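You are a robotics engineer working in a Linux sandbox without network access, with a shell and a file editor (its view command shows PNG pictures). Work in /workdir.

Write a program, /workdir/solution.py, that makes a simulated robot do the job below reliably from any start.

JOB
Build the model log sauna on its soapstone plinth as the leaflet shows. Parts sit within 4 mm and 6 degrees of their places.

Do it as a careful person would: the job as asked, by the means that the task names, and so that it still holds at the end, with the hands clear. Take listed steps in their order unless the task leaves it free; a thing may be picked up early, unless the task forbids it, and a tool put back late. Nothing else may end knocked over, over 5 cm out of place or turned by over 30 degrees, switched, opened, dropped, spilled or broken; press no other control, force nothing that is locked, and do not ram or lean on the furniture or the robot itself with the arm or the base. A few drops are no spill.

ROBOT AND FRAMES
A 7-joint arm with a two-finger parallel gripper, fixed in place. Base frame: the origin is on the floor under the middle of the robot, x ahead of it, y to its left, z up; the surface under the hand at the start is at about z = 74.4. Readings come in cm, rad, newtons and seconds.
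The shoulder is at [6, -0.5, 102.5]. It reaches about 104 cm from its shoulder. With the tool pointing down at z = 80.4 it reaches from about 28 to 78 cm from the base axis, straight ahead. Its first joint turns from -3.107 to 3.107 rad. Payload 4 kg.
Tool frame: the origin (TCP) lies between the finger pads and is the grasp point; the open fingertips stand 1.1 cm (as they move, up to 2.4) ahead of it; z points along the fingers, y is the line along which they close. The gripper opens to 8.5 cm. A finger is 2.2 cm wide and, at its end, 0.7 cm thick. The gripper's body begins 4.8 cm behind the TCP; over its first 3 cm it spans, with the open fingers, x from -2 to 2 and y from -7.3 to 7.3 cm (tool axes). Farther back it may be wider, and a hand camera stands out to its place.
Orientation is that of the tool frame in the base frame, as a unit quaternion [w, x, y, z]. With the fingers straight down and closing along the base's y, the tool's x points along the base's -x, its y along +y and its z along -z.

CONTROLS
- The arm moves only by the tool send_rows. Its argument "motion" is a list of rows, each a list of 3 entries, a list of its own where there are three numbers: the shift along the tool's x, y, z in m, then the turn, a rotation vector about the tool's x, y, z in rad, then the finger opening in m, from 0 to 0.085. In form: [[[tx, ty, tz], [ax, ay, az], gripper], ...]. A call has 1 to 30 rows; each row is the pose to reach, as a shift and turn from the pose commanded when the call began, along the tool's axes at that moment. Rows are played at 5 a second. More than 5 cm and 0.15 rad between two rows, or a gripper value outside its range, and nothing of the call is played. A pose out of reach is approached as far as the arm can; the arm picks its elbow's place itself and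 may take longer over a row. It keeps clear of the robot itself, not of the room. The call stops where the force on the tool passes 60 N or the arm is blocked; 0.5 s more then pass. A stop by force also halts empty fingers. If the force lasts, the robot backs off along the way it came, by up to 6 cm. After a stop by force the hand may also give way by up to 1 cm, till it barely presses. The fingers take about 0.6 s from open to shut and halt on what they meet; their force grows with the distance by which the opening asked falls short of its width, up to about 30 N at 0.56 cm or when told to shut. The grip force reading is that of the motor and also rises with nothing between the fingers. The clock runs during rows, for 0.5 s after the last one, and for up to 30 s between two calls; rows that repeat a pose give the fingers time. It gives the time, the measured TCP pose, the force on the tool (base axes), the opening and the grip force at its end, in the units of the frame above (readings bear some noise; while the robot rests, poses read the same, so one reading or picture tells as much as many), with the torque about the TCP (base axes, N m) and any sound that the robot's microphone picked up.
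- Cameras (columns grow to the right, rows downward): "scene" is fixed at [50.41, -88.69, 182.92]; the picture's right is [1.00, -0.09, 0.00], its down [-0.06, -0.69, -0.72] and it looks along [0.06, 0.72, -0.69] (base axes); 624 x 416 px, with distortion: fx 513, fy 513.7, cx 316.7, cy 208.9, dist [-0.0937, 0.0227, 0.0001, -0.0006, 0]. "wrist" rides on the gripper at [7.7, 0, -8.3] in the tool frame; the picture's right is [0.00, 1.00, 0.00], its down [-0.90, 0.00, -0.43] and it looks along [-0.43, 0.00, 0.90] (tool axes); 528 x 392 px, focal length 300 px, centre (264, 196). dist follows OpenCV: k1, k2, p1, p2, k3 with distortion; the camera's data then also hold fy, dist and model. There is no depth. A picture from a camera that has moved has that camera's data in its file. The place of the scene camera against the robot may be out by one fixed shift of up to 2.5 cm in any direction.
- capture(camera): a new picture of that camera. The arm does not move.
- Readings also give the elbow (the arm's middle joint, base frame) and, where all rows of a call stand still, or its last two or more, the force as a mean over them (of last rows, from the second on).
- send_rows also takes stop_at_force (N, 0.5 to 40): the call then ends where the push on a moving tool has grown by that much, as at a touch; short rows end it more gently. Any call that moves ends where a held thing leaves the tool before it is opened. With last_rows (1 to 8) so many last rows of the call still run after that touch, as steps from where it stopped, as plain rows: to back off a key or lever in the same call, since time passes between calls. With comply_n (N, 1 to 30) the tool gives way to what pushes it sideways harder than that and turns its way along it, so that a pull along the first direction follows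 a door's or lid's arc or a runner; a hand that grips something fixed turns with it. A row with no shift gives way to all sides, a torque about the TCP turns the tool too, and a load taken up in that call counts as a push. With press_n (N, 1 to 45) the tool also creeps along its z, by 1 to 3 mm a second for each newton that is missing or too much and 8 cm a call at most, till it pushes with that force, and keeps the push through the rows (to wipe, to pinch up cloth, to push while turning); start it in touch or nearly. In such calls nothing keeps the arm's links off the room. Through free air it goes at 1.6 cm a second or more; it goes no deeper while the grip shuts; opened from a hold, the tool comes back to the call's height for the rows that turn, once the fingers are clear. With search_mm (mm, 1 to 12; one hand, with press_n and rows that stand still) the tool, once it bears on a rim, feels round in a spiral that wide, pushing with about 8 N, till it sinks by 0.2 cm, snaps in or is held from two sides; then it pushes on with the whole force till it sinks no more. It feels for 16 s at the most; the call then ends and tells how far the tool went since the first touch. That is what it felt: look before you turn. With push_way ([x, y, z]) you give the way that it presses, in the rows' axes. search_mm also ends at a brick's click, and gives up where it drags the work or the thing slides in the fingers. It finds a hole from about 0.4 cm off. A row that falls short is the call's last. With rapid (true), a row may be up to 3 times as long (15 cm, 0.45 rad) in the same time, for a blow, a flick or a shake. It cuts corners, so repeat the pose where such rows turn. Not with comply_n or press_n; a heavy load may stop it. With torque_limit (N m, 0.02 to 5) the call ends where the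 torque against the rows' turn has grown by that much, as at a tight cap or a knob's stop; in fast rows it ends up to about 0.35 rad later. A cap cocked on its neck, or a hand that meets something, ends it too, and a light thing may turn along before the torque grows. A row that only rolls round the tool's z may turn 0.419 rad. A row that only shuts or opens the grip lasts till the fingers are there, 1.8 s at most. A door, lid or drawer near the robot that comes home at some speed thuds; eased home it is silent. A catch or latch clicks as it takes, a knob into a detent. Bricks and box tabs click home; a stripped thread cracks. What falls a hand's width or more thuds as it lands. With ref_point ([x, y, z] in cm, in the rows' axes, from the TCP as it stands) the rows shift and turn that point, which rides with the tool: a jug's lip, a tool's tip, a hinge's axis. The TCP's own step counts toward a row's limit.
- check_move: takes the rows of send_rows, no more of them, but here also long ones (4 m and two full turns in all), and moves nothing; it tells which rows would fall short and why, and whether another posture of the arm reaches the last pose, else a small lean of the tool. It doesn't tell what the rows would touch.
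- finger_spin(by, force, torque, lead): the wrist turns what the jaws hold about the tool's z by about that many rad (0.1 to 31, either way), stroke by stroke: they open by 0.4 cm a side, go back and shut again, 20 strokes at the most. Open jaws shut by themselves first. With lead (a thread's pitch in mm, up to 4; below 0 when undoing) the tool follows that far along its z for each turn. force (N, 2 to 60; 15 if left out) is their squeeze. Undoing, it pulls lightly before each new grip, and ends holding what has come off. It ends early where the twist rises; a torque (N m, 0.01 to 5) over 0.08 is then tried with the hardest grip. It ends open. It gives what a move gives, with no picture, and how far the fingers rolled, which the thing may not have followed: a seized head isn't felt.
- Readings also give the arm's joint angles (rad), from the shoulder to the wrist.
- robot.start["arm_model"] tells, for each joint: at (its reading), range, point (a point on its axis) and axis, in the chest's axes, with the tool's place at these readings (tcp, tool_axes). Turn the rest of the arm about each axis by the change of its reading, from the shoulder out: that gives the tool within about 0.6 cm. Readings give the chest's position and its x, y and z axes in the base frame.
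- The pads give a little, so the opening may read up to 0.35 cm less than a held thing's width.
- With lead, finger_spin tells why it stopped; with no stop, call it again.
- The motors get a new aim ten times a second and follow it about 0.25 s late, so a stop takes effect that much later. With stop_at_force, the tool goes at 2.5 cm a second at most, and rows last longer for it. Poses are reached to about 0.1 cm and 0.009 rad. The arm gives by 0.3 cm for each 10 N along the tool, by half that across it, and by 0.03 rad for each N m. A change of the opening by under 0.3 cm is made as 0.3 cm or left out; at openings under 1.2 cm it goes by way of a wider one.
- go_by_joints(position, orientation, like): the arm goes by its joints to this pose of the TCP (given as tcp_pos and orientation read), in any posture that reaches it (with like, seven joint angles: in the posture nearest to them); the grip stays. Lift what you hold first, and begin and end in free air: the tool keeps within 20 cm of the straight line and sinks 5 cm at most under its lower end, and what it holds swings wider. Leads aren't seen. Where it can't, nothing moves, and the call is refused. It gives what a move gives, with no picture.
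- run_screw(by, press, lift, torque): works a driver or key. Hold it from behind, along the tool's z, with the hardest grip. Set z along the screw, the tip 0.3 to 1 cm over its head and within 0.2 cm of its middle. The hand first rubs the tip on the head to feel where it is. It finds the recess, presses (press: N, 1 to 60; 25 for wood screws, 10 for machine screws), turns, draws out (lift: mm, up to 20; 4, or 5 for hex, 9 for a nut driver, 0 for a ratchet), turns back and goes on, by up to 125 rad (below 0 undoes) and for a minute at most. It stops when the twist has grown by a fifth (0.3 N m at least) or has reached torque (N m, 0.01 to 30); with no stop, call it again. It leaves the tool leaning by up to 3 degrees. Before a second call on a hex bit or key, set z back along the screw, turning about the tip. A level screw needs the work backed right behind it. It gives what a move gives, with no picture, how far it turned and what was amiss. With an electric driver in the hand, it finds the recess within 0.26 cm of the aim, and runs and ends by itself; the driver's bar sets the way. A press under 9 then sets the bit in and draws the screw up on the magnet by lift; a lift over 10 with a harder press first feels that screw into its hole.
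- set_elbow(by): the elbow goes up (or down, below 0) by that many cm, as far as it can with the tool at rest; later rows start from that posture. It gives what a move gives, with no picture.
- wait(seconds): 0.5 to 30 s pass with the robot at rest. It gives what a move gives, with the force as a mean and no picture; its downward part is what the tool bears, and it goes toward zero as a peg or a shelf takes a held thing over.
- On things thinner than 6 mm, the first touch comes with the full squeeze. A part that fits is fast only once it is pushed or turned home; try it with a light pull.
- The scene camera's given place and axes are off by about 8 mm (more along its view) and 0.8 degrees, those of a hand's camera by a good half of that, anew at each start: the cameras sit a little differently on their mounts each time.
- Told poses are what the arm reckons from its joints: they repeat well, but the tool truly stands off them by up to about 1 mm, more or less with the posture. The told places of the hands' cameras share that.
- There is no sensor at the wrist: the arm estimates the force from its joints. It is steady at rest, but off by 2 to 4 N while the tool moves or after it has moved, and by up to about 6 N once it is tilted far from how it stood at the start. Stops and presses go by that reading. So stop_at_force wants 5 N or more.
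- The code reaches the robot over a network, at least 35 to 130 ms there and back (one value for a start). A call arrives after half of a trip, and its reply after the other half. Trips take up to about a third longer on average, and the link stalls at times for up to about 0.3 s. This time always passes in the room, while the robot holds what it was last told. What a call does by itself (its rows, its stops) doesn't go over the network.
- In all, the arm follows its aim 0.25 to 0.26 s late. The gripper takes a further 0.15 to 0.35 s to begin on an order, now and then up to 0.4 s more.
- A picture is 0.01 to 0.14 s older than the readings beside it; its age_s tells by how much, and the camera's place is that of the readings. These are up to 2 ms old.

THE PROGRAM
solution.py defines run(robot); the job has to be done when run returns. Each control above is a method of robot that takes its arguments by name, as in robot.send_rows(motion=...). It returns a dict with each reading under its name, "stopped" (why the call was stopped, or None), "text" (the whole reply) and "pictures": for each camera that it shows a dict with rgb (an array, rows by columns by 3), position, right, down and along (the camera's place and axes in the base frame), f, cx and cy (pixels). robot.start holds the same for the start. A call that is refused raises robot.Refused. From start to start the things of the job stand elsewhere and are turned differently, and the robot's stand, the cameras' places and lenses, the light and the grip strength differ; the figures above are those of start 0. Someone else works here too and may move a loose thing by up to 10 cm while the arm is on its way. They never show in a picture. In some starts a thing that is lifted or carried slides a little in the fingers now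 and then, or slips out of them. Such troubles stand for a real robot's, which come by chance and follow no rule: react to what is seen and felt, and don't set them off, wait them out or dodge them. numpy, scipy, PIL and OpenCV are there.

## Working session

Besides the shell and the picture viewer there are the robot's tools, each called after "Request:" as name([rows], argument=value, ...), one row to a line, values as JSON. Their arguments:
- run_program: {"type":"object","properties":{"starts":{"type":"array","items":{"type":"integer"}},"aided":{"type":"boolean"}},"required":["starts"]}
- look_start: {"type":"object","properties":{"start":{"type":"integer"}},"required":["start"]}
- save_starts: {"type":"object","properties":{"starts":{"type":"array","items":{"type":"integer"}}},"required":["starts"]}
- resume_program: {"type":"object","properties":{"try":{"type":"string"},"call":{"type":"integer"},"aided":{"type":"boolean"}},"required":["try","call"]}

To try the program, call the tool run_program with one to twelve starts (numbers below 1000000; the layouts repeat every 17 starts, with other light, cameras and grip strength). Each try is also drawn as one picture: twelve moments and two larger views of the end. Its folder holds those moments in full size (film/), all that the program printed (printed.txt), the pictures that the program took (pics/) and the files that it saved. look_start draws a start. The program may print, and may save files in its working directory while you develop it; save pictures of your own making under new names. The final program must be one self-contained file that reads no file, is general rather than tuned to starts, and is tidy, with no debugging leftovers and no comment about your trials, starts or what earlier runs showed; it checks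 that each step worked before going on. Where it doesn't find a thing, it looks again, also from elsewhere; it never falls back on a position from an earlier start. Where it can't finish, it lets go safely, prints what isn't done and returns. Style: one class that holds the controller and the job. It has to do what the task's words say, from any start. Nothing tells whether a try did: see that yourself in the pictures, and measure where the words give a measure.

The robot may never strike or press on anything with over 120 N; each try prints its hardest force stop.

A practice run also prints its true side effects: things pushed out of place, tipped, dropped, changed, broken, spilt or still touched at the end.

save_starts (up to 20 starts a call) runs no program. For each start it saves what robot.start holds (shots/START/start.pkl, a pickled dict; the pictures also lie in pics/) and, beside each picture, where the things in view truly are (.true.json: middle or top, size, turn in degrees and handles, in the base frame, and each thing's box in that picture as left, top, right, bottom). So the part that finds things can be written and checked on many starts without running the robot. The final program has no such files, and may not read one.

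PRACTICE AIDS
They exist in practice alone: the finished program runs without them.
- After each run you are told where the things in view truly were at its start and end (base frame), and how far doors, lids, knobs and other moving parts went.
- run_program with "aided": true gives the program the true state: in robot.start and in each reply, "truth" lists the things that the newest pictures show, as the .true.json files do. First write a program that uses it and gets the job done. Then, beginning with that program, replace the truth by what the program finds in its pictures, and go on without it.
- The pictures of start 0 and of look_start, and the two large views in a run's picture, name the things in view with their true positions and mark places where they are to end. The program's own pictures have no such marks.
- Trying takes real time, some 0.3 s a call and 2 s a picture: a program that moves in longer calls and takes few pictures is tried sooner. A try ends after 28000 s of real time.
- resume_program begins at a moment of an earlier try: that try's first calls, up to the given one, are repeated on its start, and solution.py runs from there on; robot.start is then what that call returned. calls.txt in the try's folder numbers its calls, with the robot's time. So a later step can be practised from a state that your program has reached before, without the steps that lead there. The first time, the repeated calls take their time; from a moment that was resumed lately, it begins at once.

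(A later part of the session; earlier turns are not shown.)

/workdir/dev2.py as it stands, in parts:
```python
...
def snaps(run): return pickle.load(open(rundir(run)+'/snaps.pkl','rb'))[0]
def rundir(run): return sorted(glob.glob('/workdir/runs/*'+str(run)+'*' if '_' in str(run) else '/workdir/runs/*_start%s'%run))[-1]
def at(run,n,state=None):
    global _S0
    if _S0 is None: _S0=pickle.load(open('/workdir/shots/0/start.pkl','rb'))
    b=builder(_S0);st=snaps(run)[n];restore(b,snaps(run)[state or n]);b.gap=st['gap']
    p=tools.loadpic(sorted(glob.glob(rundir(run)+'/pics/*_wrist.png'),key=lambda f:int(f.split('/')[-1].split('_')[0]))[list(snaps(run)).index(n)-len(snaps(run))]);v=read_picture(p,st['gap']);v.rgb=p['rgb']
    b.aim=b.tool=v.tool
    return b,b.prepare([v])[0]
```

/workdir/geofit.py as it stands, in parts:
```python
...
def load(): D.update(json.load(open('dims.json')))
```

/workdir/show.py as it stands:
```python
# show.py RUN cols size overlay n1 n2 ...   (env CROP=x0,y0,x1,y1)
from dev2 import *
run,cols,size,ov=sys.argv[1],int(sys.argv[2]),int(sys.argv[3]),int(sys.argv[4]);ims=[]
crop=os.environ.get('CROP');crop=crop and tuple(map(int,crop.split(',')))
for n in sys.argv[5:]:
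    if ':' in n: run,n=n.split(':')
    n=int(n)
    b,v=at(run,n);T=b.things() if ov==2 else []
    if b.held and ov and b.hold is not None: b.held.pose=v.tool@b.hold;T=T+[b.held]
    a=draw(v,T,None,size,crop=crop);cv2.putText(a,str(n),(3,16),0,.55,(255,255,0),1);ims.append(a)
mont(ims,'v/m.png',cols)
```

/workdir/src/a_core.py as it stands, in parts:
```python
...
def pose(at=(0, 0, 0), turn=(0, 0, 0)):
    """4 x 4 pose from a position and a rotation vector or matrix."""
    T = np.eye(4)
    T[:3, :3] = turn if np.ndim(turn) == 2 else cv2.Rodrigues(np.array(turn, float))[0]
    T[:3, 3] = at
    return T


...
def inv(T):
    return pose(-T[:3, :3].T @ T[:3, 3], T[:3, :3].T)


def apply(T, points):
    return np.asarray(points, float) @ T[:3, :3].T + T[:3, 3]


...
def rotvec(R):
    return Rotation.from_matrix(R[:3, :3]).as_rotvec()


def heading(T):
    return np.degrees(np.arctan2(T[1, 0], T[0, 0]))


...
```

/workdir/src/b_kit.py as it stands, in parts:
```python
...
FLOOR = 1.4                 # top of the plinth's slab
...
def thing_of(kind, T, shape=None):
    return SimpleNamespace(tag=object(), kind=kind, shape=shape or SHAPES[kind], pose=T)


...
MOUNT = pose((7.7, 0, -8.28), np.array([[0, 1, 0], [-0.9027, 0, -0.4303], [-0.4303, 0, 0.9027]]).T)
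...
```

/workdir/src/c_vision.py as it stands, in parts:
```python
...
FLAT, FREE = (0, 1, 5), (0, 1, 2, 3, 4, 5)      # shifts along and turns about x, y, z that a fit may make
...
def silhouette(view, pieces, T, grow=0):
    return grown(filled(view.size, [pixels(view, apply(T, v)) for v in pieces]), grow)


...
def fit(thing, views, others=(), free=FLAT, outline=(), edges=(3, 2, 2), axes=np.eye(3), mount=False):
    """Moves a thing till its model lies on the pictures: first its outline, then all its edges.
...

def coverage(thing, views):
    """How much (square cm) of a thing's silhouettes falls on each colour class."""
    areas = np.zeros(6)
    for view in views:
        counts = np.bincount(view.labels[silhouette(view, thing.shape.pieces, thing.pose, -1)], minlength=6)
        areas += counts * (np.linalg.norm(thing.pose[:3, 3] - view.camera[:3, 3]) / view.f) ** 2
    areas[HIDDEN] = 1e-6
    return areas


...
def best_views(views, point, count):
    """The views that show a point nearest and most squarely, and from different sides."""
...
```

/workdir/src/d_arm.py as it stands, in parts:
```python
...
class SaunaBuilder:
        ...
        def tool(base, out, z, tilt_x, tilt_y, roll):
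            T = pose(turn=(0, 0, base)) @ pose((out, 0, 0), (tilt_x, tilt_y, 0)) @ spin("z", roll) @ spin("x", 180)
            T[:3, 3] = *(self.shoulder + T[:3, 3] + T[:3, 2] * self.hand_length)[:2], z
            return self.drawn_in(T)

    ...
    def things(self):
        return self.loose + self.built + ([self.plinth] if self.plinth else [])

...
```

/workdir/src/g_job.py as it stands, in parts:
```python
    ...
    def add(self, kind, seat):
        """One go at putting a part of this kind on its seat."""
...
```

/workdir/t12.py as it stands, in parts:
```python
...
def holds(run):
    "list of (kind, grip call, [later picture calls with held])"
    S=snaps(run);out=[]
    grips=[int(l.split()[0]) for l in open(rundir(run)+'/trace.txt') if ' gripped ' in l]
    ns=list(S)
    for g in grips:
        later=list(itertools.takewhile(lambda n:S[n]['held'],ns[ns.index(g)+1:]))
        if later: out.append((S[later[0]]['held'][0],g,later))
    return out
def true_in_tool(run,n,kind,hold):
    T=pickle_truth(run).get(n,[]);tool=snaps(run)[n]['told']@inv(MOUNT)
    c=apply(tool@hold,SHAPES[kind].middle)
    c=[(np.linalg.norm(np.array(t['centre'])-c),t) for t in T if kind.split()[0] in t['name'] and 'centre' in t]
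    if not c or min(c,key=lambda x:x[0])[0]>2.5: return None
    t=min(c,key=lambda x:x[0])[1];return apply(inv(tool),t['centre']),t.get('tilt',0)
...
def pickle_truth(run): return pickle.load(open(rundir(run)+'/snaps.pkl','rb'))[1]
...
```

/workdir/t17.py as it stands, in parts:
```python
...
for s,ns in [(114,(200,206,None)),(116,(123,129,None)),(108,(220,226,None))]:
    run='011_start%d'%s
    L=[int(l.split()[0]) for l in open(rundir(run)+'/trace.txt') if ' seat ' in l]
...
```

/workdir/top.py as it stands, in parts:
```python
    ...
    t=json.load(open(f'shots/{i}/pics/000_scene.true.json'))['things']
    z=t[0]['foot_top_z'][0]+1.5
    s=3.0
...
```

```bash
cd /workdir && cat > t18.py <<'E'
from t12 import *
np.set_printoptions(precision=2)
for s in sys.argv[1:]:
    run='011_start'+s;S=snaps(run);ns=list(S)
    end=[int(l.split()[0]) for l in open(rundir(run)+'/trace.txt') if ' survey ' in l][0]
    nxt=ns[ns.index(end)+1]
    V=[at(run,n,nxt)[1] for n in ns if n<=end];b,_=at(run,nxt)
    mid=b.plinth.pose[:3,3]+(0,0,FLOOR);close=V[-5:];far=best_views(V[:-5],mid,8)
    near=[]
    for n in ns:
        st=S[n]
        if st['held'] and len(st['built'])<4 and np.linalg.norm(st['told'][:2,3]-mid[:2])<14:
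            bb,v=at(run,n);v.fingers|=silhouette(v,bb.held.shape.pieces,v.tool@bb.hold,4)
            for t in bb.built: v.fingers|=silhouette(v,t.shape.pieces,t.pose,4)
            near.append(v)
    near=near[:8]
    T=pickle_truth(run)[end];zt=np.mean([t['centre'][2]-1.25 for t in T if 'log' in t['name'] and 'gable' not in t['name']]+[T[0]['foot_top_z'][0]]*4)
    print(s,'true table %.2f'%zt,'f',V[0].f)
    P0=b.plinth.pose.copy();E0=b.mount_error
    for name,W in (('close+far',close+far),('close',close),('all',close+far+near),('close+near',close+near)):
        b.plinth.pose=P0;b.mount_error=E0
        for v in W: v.camera=v.told@E0
        sup=fit(b.plinth,W,(),(0,1,2,5),(),(4,3,2,2,2,2),mount=True);E=inv(W[0].told)@W[0].camera
        print('  %-11s %.2f'%(name,sup),b.plinth.pose[:3,3],(MOUNT@E)[:3,3],np.degrees(rotvec(E)))
E
python3 t18.py 104 114 116 107 110
```

```text
104 true table 73.34 f 299.5
  close+far   0.75 [49.4  28.61 73.18] [ 7.56 -0.09 -8.99] [-0.27  0.37  0.03]
  close       0.79 [49.38 28.63 73.16] [ 7.63  0.09 -8.9 ] [-0.49 -0.05  0.88]
  all         0.75 [49.4  28.58 73.22] [ 7.59 -0.11 -9.05] [-0.29  0.4   0.02]
  close+near  0.75 [49.4  28.59 73.22] [ 7.6  -0.14 -9.04] [-0.32  0.45 -0.02]
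114 true table 73.76 f 299.5
  close+far   0.82 [46.47 36.39 73.67] [ 7.74 -0.27 -7.83] [-0.27 -0.19  0.17]
  close       0.85 [46.48 36.39 73.66] [ 7.82 -0.12 -7.77] [-0.48 -0.55  0.95]
  all         0.82 [46.48 36.38 73.69] [ 7.74 -0.29 -7.84] [-0.27 -0.17  0.19]
  close+near  0.82 [46.48 36.39 73.67] [ 7.76 -0.29 -7.82] [-0.33 -0.16  0.27]
116 true table 73.04 f 299.5
  close+far   0.72 [54.17 29.9  72.96] [ 8.06 -0.04 -8.13] [-0.2  -0.38  0.21]
  close       0.78 [54.16 29.9  72.96] [ 8.12 -0.23 -8.07] [-0.4   0.02 -0.75]
  all         0.72 [54.16 29.89 72.96] [ 8.06 -0.04 -8.14] [-0.21 -0.39  0.19]
  close+near  0.75 [54.17 29.89 72.98] [ 8.07 -0.02 -8.15] [-0.25 -0.43  0.13]
107 true table 74.96 f 299.5
  close+far   0.81 [47.61 34.17 74.97] [ 7.82  0.15 -8.24] [ 0.35  0.17 -0.06]
  close       0.84 [47.61 34.17 74.96] [ 7.88  0.17 -8.2 ] [ 0.2   0.11 -0.17]
  all         0.82 [47.62 34.18 74.96] [ 7.8   0.17 -8.24] [ 0.39  0.14 -0.06]
  close+near  0.83 [47.62 34.17 74.96] [ 7.79  0.2  -8.24] [ 0.41  0.05 -0.06]
110 true table 73.96 f 299.5
  close+far   0.83 [55.68 14.7  73.97] [ 8.14 -0.2  -9.1 ] [0.03 0.02 0.46]
  close       0.83 [55.68 14.69 73.98] [ 8.19 -0.27 -9.06] [-0.13  0.17  0.06]
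  all         0.81 [55.67 14.71 73.98] [ 8.15 -0.18 -9.11] [ 0.02 -0.01  0.43]
  close+near  0.80 [55.67 14.7  73.99] [ 8.15 -0.14 -9.12] [ 0.02 -0.11  0.4 ]
```

```bash
cd /workdir && python3 - <<'E'
p='src/c_vision.py';s=open(p).read()
s=s.replace('''def coverage(thing, views):''','''def joined(things):
    """Things that stand together as one thing, in the frame of the first."""
    back = inv(things[0].pose)
    pieces = [apply(back @ t.pose, v) for t in things for v in t.shape.pieces]
    edges = [np.c_[apply(back @ t.pose, t.shape.edges[:, :3]), t.shape.edges[:, 3:6] @ (back @ t.pose)[:3, :3].T] for t in things]
    return thing_of(things[0].kind, things[0].pose, SimpleNamespace(**{**vars(things[0].shape), "pieces": pieces, "edges": np.vstack(edges)}))


def coverage(thing, views):''')
open(p,'w').write(s)
E
cat > t19.py <<'E'
from t12 import *
np.set_printoptions(precision=2)
for s in sys.argv[2:]:
    run=sys.argv[1]+'_start'+s;print(s)
    for kind,g,later in holds(run):
        n=later[0];b,v=at(run,n);b.held.pose=v.tool@b.hold
        if np.linalg.norm(b.held.pose[:2,3]-b.plinth.pose[:2,3])>12: continue
        h=joined([b.plinth]+b.built);t0=time.time()
        sup=fit(h,[v],b.things()+[b.held],(0,1,2,5),edges=(5,3,2,2));D=inv(b.plinth.pose)@h.pose
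        h2=joined([b.plinth]+b.built);fit(h2,[v],b.things()+[b.held],FLAT,edges=(5,3,2,2));D2=inv(b.plinth.pose)@h2.pose
        t=true_in_tool(run,n,kind,b.hold);P=inv(b.plinth.pose)
        e=t and apply(P@v.tool,t[0])-apply(P@b.held.pose,b.held.shape.middle)-(apply(P,pickle_truth(run)[n][0]['centre'])-(0,-.245,1.335))
        print(' ',n,kind[:5],'%.2f'%sup,'house',D[:3,3],'%.2f'%heading(D),'flat',D2[:2,3],'mine-true',None if e is None else -e,'camside',(P@v.tool)[:2,0].round())
E
python3 t19.py 011 114 116 107
```

```text
114
  50 stove 0.81 house [ 0.03 -0.01  0.01] 0.01 flat [ 0.03 -0.01] mine-true None camside [-0.  1.]
  68 door 0.82 house [ 0.   -0.02 -0.  ] 0.02 flat [ 0.   -0.02] mine-true None camside [1. 0.]
  86 short 0.71 house [0.06 0.02 0.05] 0.00 flat [0.07 0.01] mine-true [ 0.05 -0.01 -0.  ] camside [-0.  1.]
  141 short 0.68 house [ 0.09 -0.01  0.05] 0.09 flat [ 0.04 -0.02] mine-true [ 0.08 -0.02 -0.06] camside [-0.  1.]
  196 stub  0.83 house [0.04 0.04 0.01] -0.01 flat [0.04 0.05] mine-true [ 0.18  0.05 -0.02] camside [-1.  0.]
  225 stub  0.80 house [-0.02 -0.    0.01] 0.09 flat [-0.02 -0.  ] mine-true [-0.06  0.04 -0.02] camside [1. 0.]
  253 stub  0.80 house [-0.01 -0.01  0.03] 0.09 flat [-0.02  0.  ] mine-true [-0.03 -0.02 -0.07] camside [1. 0.]
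  308 long  0.74 house [0.03 0.06 0.1 ] 0.07 flat [0.11 0.02] mine-true [ 0.22 -0.    0.07] camside [-1. -0.]
  326 short 0.68 house [ 0.06 -0.03  0.06] 0.13 flat [ 0.12 -0.06] mine-true [ 0.01 -0.02 -0.06] camside [0. 1.]
  342 short 0.65 house [ 0.04 -0.02  0.06] -0.02 flat [ 0.02 -0.04] mine-true [-0.01 -0.04 -0.03] camside [0. 1.]
116
  51 stove 0.76 house [-0.   -0.02 -0.03] 0.02 flat [-0.   -0.01] mine-true None camside [0. 1.]
  68 door 0.69 house [-0.    0.   -0.05] 0.02 flat [ 0.   -0.01] mine-true None camside [ 1. -0.]
  87 short 0.64 house [-0.    0.01  0.07] 0.11 flat [ 0.03 -0.02] mine-true [-0.02 -0.07 -0.09] camside [-0.  1.]
  103 short 0.66 house [ 0.   -0.03 -0.03] 0.14 flat [ 0.01 -0.02] mine-true [-0.02 -0.09 -0.11] camside [0. 1.]
  120 stub  0.63 house [0.04 0.01 0.08] 0.01 flat [0.13 0.04] mine-true [ 0.13  0.01 -0.06] camside [-1. -0.]
  188 stub  0.66 house [-0.03  0.01 -0.01] -0.02 flat [-0.03  0.01] mine-true [-0.12 -0.04 -0.07] camside [1. 0.]
  207 long  0.59 house [0.04 0.04 0.02] 0.30 flat [0.04 0.03] mine-true [-0.03  0.01 -0.05] camside [ 1. -0.]
  224 short 0.64 house [0.02 0.03 0.04] 0.13 flat [0.04 0.02] mine-true [ 0.06 -0.11  0.25] camside [0. 1.]
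  284 short 0.56 house [0.03 0.02 0.03] 0.02 flat [0.03 0.01] mine-true [-0.   -0.1   1.34] camside [-0.  1.]
  321 stub  0.67 house [0.07 0.03 0.05] 0.13 flat [0.05 0.03] mine-true [-0.05 -0.01 -0.08] camside [1. 0.]
107
  51 stove 0.83 house [-0.02  0.02 -0.  ] -0.00 flat [-0.02  0.02] mine-true None camside [0. 1.]
  68 door 0.77 house [ 0.02  0.03 -0.02] 0.06 flat [0.02 0.02] mine-true None camside [1. 0.]
  85 short 0.77 house [ 0.02  0.03 -0.  ] -0.03 flat [0.02 0.03] mine-true [0.06 0.03 0.01] camside [-0.  1.]
  102 short 0.69 house [0.03 0.01 0.02] 0.04 flat [ 0.03 -0.  ] mine-true [ 0.05  0.   -0.01] camside [-0.  1.]
  120 stub  0.81 house [-0.02  0.    0.01] 0.03 flat [-0.01  0.01] mine-true [0.12 0.03 0.01] camside [-1.  0.]
  137 stub  0.77 house [ 0.  0. -0.] 0.03 flat [0. 0.] mine-true [0.02 0.05 0.04] camside [1. 0.]
  155 long  0.68 house [ 0.02 -0.02  0.04] 0.43 flat [ 0.02 -0.04] mine-true [0.07 0.06 0.02] camside [1. 0.]
  173 short 0.78 house [-0.    0.05  0.05] 0.02 flat [0.01 0.03] mine-true [ 0.06  0.02 -0.  ] camside [0. 1.]
  190 short 0.75 house [0.   0.02 0.04] 0.01 flat [-0.    0.01] mine-true [0.04 0.04 0.27] camside [0. 1.]
  225 stub  0.72 house [-0.02 -0.04  0.06] -0.22 flat [-0.   -0.01] mine-true [0.05 0.02 0.04] camside [-1. -0.]
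  258 stub  0.76 house [ 0.06 -0.01 -0.02] -0.09 flat [ 0.06 -0.02] mine-true [0.05 0.01 0.01] camside [1. 0.]
  274 long  0.80 house [0.05 0.03 0.04] -0.01 flat [0.05 0.01] mine-true [ 0.05  0.04 -0.04] camside [1. 0.]
  290 short 0.73 house [0.   0.02 0.07] 0.14 flat [0.03 0.  ] mine-true [0.06 0.05 0.02] camside [0. 1.]
  306 short 0.76 house [ 0.04 -0.    0.  ] 0.06 flat [ 0.04 -0.  ] mine-true [ 0.09  0.04 -0.01] camside [-0.  1.]
  327 long  0.66 house [0.03 0.02 0.02] 0.16 flat [0.03 0.01] mine-true [ 0.02  0.05 -0.01] camside [1. 0.]
  362 long  0.60 house [-0.05  0.02 -0.06] -0.18 flat [-0.03 -0.  ] mine-true [0.03 0.04 0.02] camside [1. 0.]
  379 gable 0.67 house [0.02 0.01 0.01] 0.08 flat [0.02 0.  ] mine-true [ 0.1  -0.01  0.6 ] camside [-0.  1.]
  395 gable 0.67 house [-0.01 -0.01 -0.02] 0.06 flat [-0.01 -0.01] mine-true None camside [-0.  1.]
  412 roof 0.00 house [0. 0. 0.] 0.00 flat [0. 0.] mine-true None camside [1. 0.]
  430 chimn 0.79 house [-0.02 -0.1  -0.08] 1.60 flat [-0.03  0.04] mine-true None camside [0. 1.]
```

```bash
cd /workdir && cat dims.json | tr -d '\n ' | cut -c1-900; echo; python3 - <<'E'
import pickle,glob,numpy as np
# mean true heights relative to the plinth's foot, over many starts (rounding averages out)
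import collections
D=collections.defaultdict(list)
for d in glob.glob('/workdir/runs/011_*'):
    s,t=pickle.load(open(d+'/snaps.pkl','rb'));ns=list(t)
    T=t[ns[5]];p=[x for x in sum([t[n] for n in ns[:20]],[]) if 'plinth' in x['name']][0];z0=p['foot_top_z'][0]
    D['mine'].append(s[ns[-1]]['table']-z0);D['ptop'].append(p['foot_top_z'][1]-z0)
    for n in (ns[5],ns[-1],ns[-15]):
        seen=set()
        for x in t[n]:
            if 'foot_top_z' in x and x.get('tilt',0)==0:
                k=(x['name'].replace('short ','').replace('long ','').replace('stub ',''),round((x['foot_top_z'][0]-z0)/1.3))
                if k not in seen: seen.add(k);D[k].append([x['foot_top_z'][0]-z0,x['centre'][2]-z0,x['foot_top_z'][1]-z0])
for k,v in D.items():
    if len(v)>3: print(k,len(v),np.mean(v,0).round(3))
E
```

```text
{"H":2.5010822349667445,"w":0.9047853238312776,"nw":0.9741710394903874,"nd":0.6100293976984584,"c":0.3054141106085195,"cz":0.27125724130549356,"e":0.10130018486369444,"e0":0.10431148864174697,"sill":1.2829425829472336,"Ls":7.005138480996874,"Ll":9.500265550592953,"Lb":3.620935579094754,"bn":0.9116280188592902,"X":6.799427659001682,"Y":4.495487037433023,"floor":1.3543966349442282,"px":10.749271826506872,"py0":-8.423160438664171,"py1":7.941429562489529,"gap":2.2817835445948074,"sx":2.799569262867597,"sy":0.7983037928287098,"ro":1.8083433384059042,"ri":1.525614933463255,"rh":0.5926754933815122,"tx":1.7457517030459204,"ty0":-7.9880422906879645,"ty1":-6.3379839399688445,"th":0.3877707527421213,"vx":1.3646890212812226,"vy":1.3643495172490268,"vh":3.2720027283389745,"cw":1.0674211347360518,"ch":3.9869526336515646,"cc":1.3153044112869632,"ct":4.434120742752445,"d0":1.5949727307734773,"d1":2.1976

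mine 12 -0.045
ptop 12 2.65
('soapstone plinth', 0) 36 [0.    1.325 2.65 ]
('log', 0) 26 [0.    1.246 2.512]
('log gable', 0) 27 [0.    2.915 5.848]
('log', 3) 16 [3.988 5.262 6.562]
('log', 1) 20 [1.4  2.7  3.95]
('log', 5) 10 [6.56 7.86 9.12]
('log', 4) 12 [5.3   6.567 7.817]
('log', 2) 16 [2.7   3.975 5.25 ]
('log', 6) 10 [ 7.87  9.16 10.41]
('log gable', 7) 9 [ 9.156 12.1   15.033]
```

```bash
cd /workdir && grep -v settle runs/011_start112/trace.txt | cut -c1-150 | sed -n '/choose door/,$p' | grep -v stock | head -24; grep -v settle runs/011_start116/trace.txt | cut -c1-150 | sed -n '/^ 3[23][0-9] choose stub/,/MOVED/p' | head; python3 show.py 105 3 500 2 010_start105:466 011_start112:84 011_start116:333
```

```text
  81 choose door [87.48 -7.38 74.18] cost 6.95 7.02 3.6 [2.98 0.   5.69] [ 0.39  0.45 -0.8 ]
  84   confirm door 0.82 0.10 0.0 [ 0.  0.  0. 13.  0. 24.]
  86   at [ 0.03  0.03 -0.08] 0.4 [-0.24  1.37  0.41  0.4  -1.04  1.25 -1.36]
  87   gap 2.73 26.2 [0.4, 0.6, 3.4]
 117 choose door [87.56 -8.07 74.18] cost 6.45 6.53 3.6 [2.2  0.   6.14] [ 0.37  0.28 -0.89]
 120   confirm door 0.83 0.08 0.0 [ 0.  0.  0. 13.  0. 22.]
 122   at [-0.03  0.03 -0.09] 0.1 [-0.21  1.31  0.18  0.43 -0.6   1.15 -1.61]
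 123   gap 2.55 26.1 [1.1, 0.8, 2.0]
 153 choose door [87.1  -7.93 74.18] cost 5.95 6.04 3.6 [1.35 0.   6.45] [ 0.31  0.1  -0.94]
 156   confirm door 0.83 0.03 0.1 [ 0.  0.  0. 13.  0. 20.]
 158   at [-0.01  0.04 -0.1 ] 0.2 [-0.17  1.31 -0.05  0.38 -0.11  1.16 -1.95]
 159   gap 1.2 25.7 [-0.2, -0.8, -0.8]
 160   cover [ 0.   0.3  0.  11.1  0.2 11.4]
 160   gripped 0.69 0.70 [0.09 0.   0.07] [-0.   -0.09 -0.  ]
 161   park [59.97  1.91 74.18]
 163   hold 0.52/0.70 px 2.4 [0.02 0.   0.02] [ 0.   -1.38 -0.  ] 1.2
 168   down True [-0.03 -0.07 -0.01] 0.30 [1.0, 2.2, -0.6]
 169   hold 0.70/0.70 px 11.8 [-0.12  0.   -0.35] [-0.    1.72 -0.  ] 1.2
 169   seat 0.02 [ 0.02  0.09 -0.01]
 173   placed door 0.88 0.11 0.6
 330 choose stub log [68.   39.33 73.85] cost 4.29 9.29 4.9 [ 1.45 -1.25  2.21] [ 0.17  0.12 -0.98]
 333   confirm stub log 0.48 0.06 0.3 [ 0.  0. 17.  0.  0.  0.]
 335   at [-0.03 -0.04 -0.03] 0.4 [ 0.24  1.41 -1.22  0.78  1.28  1.24  1.22]
 336   gap 2.69 22.9 [-0.6, 2.1, 0.2]
 337   cover [ 0.   0.  16.8  0.   0.1  0. ]
 337 MOVED 0.14
```

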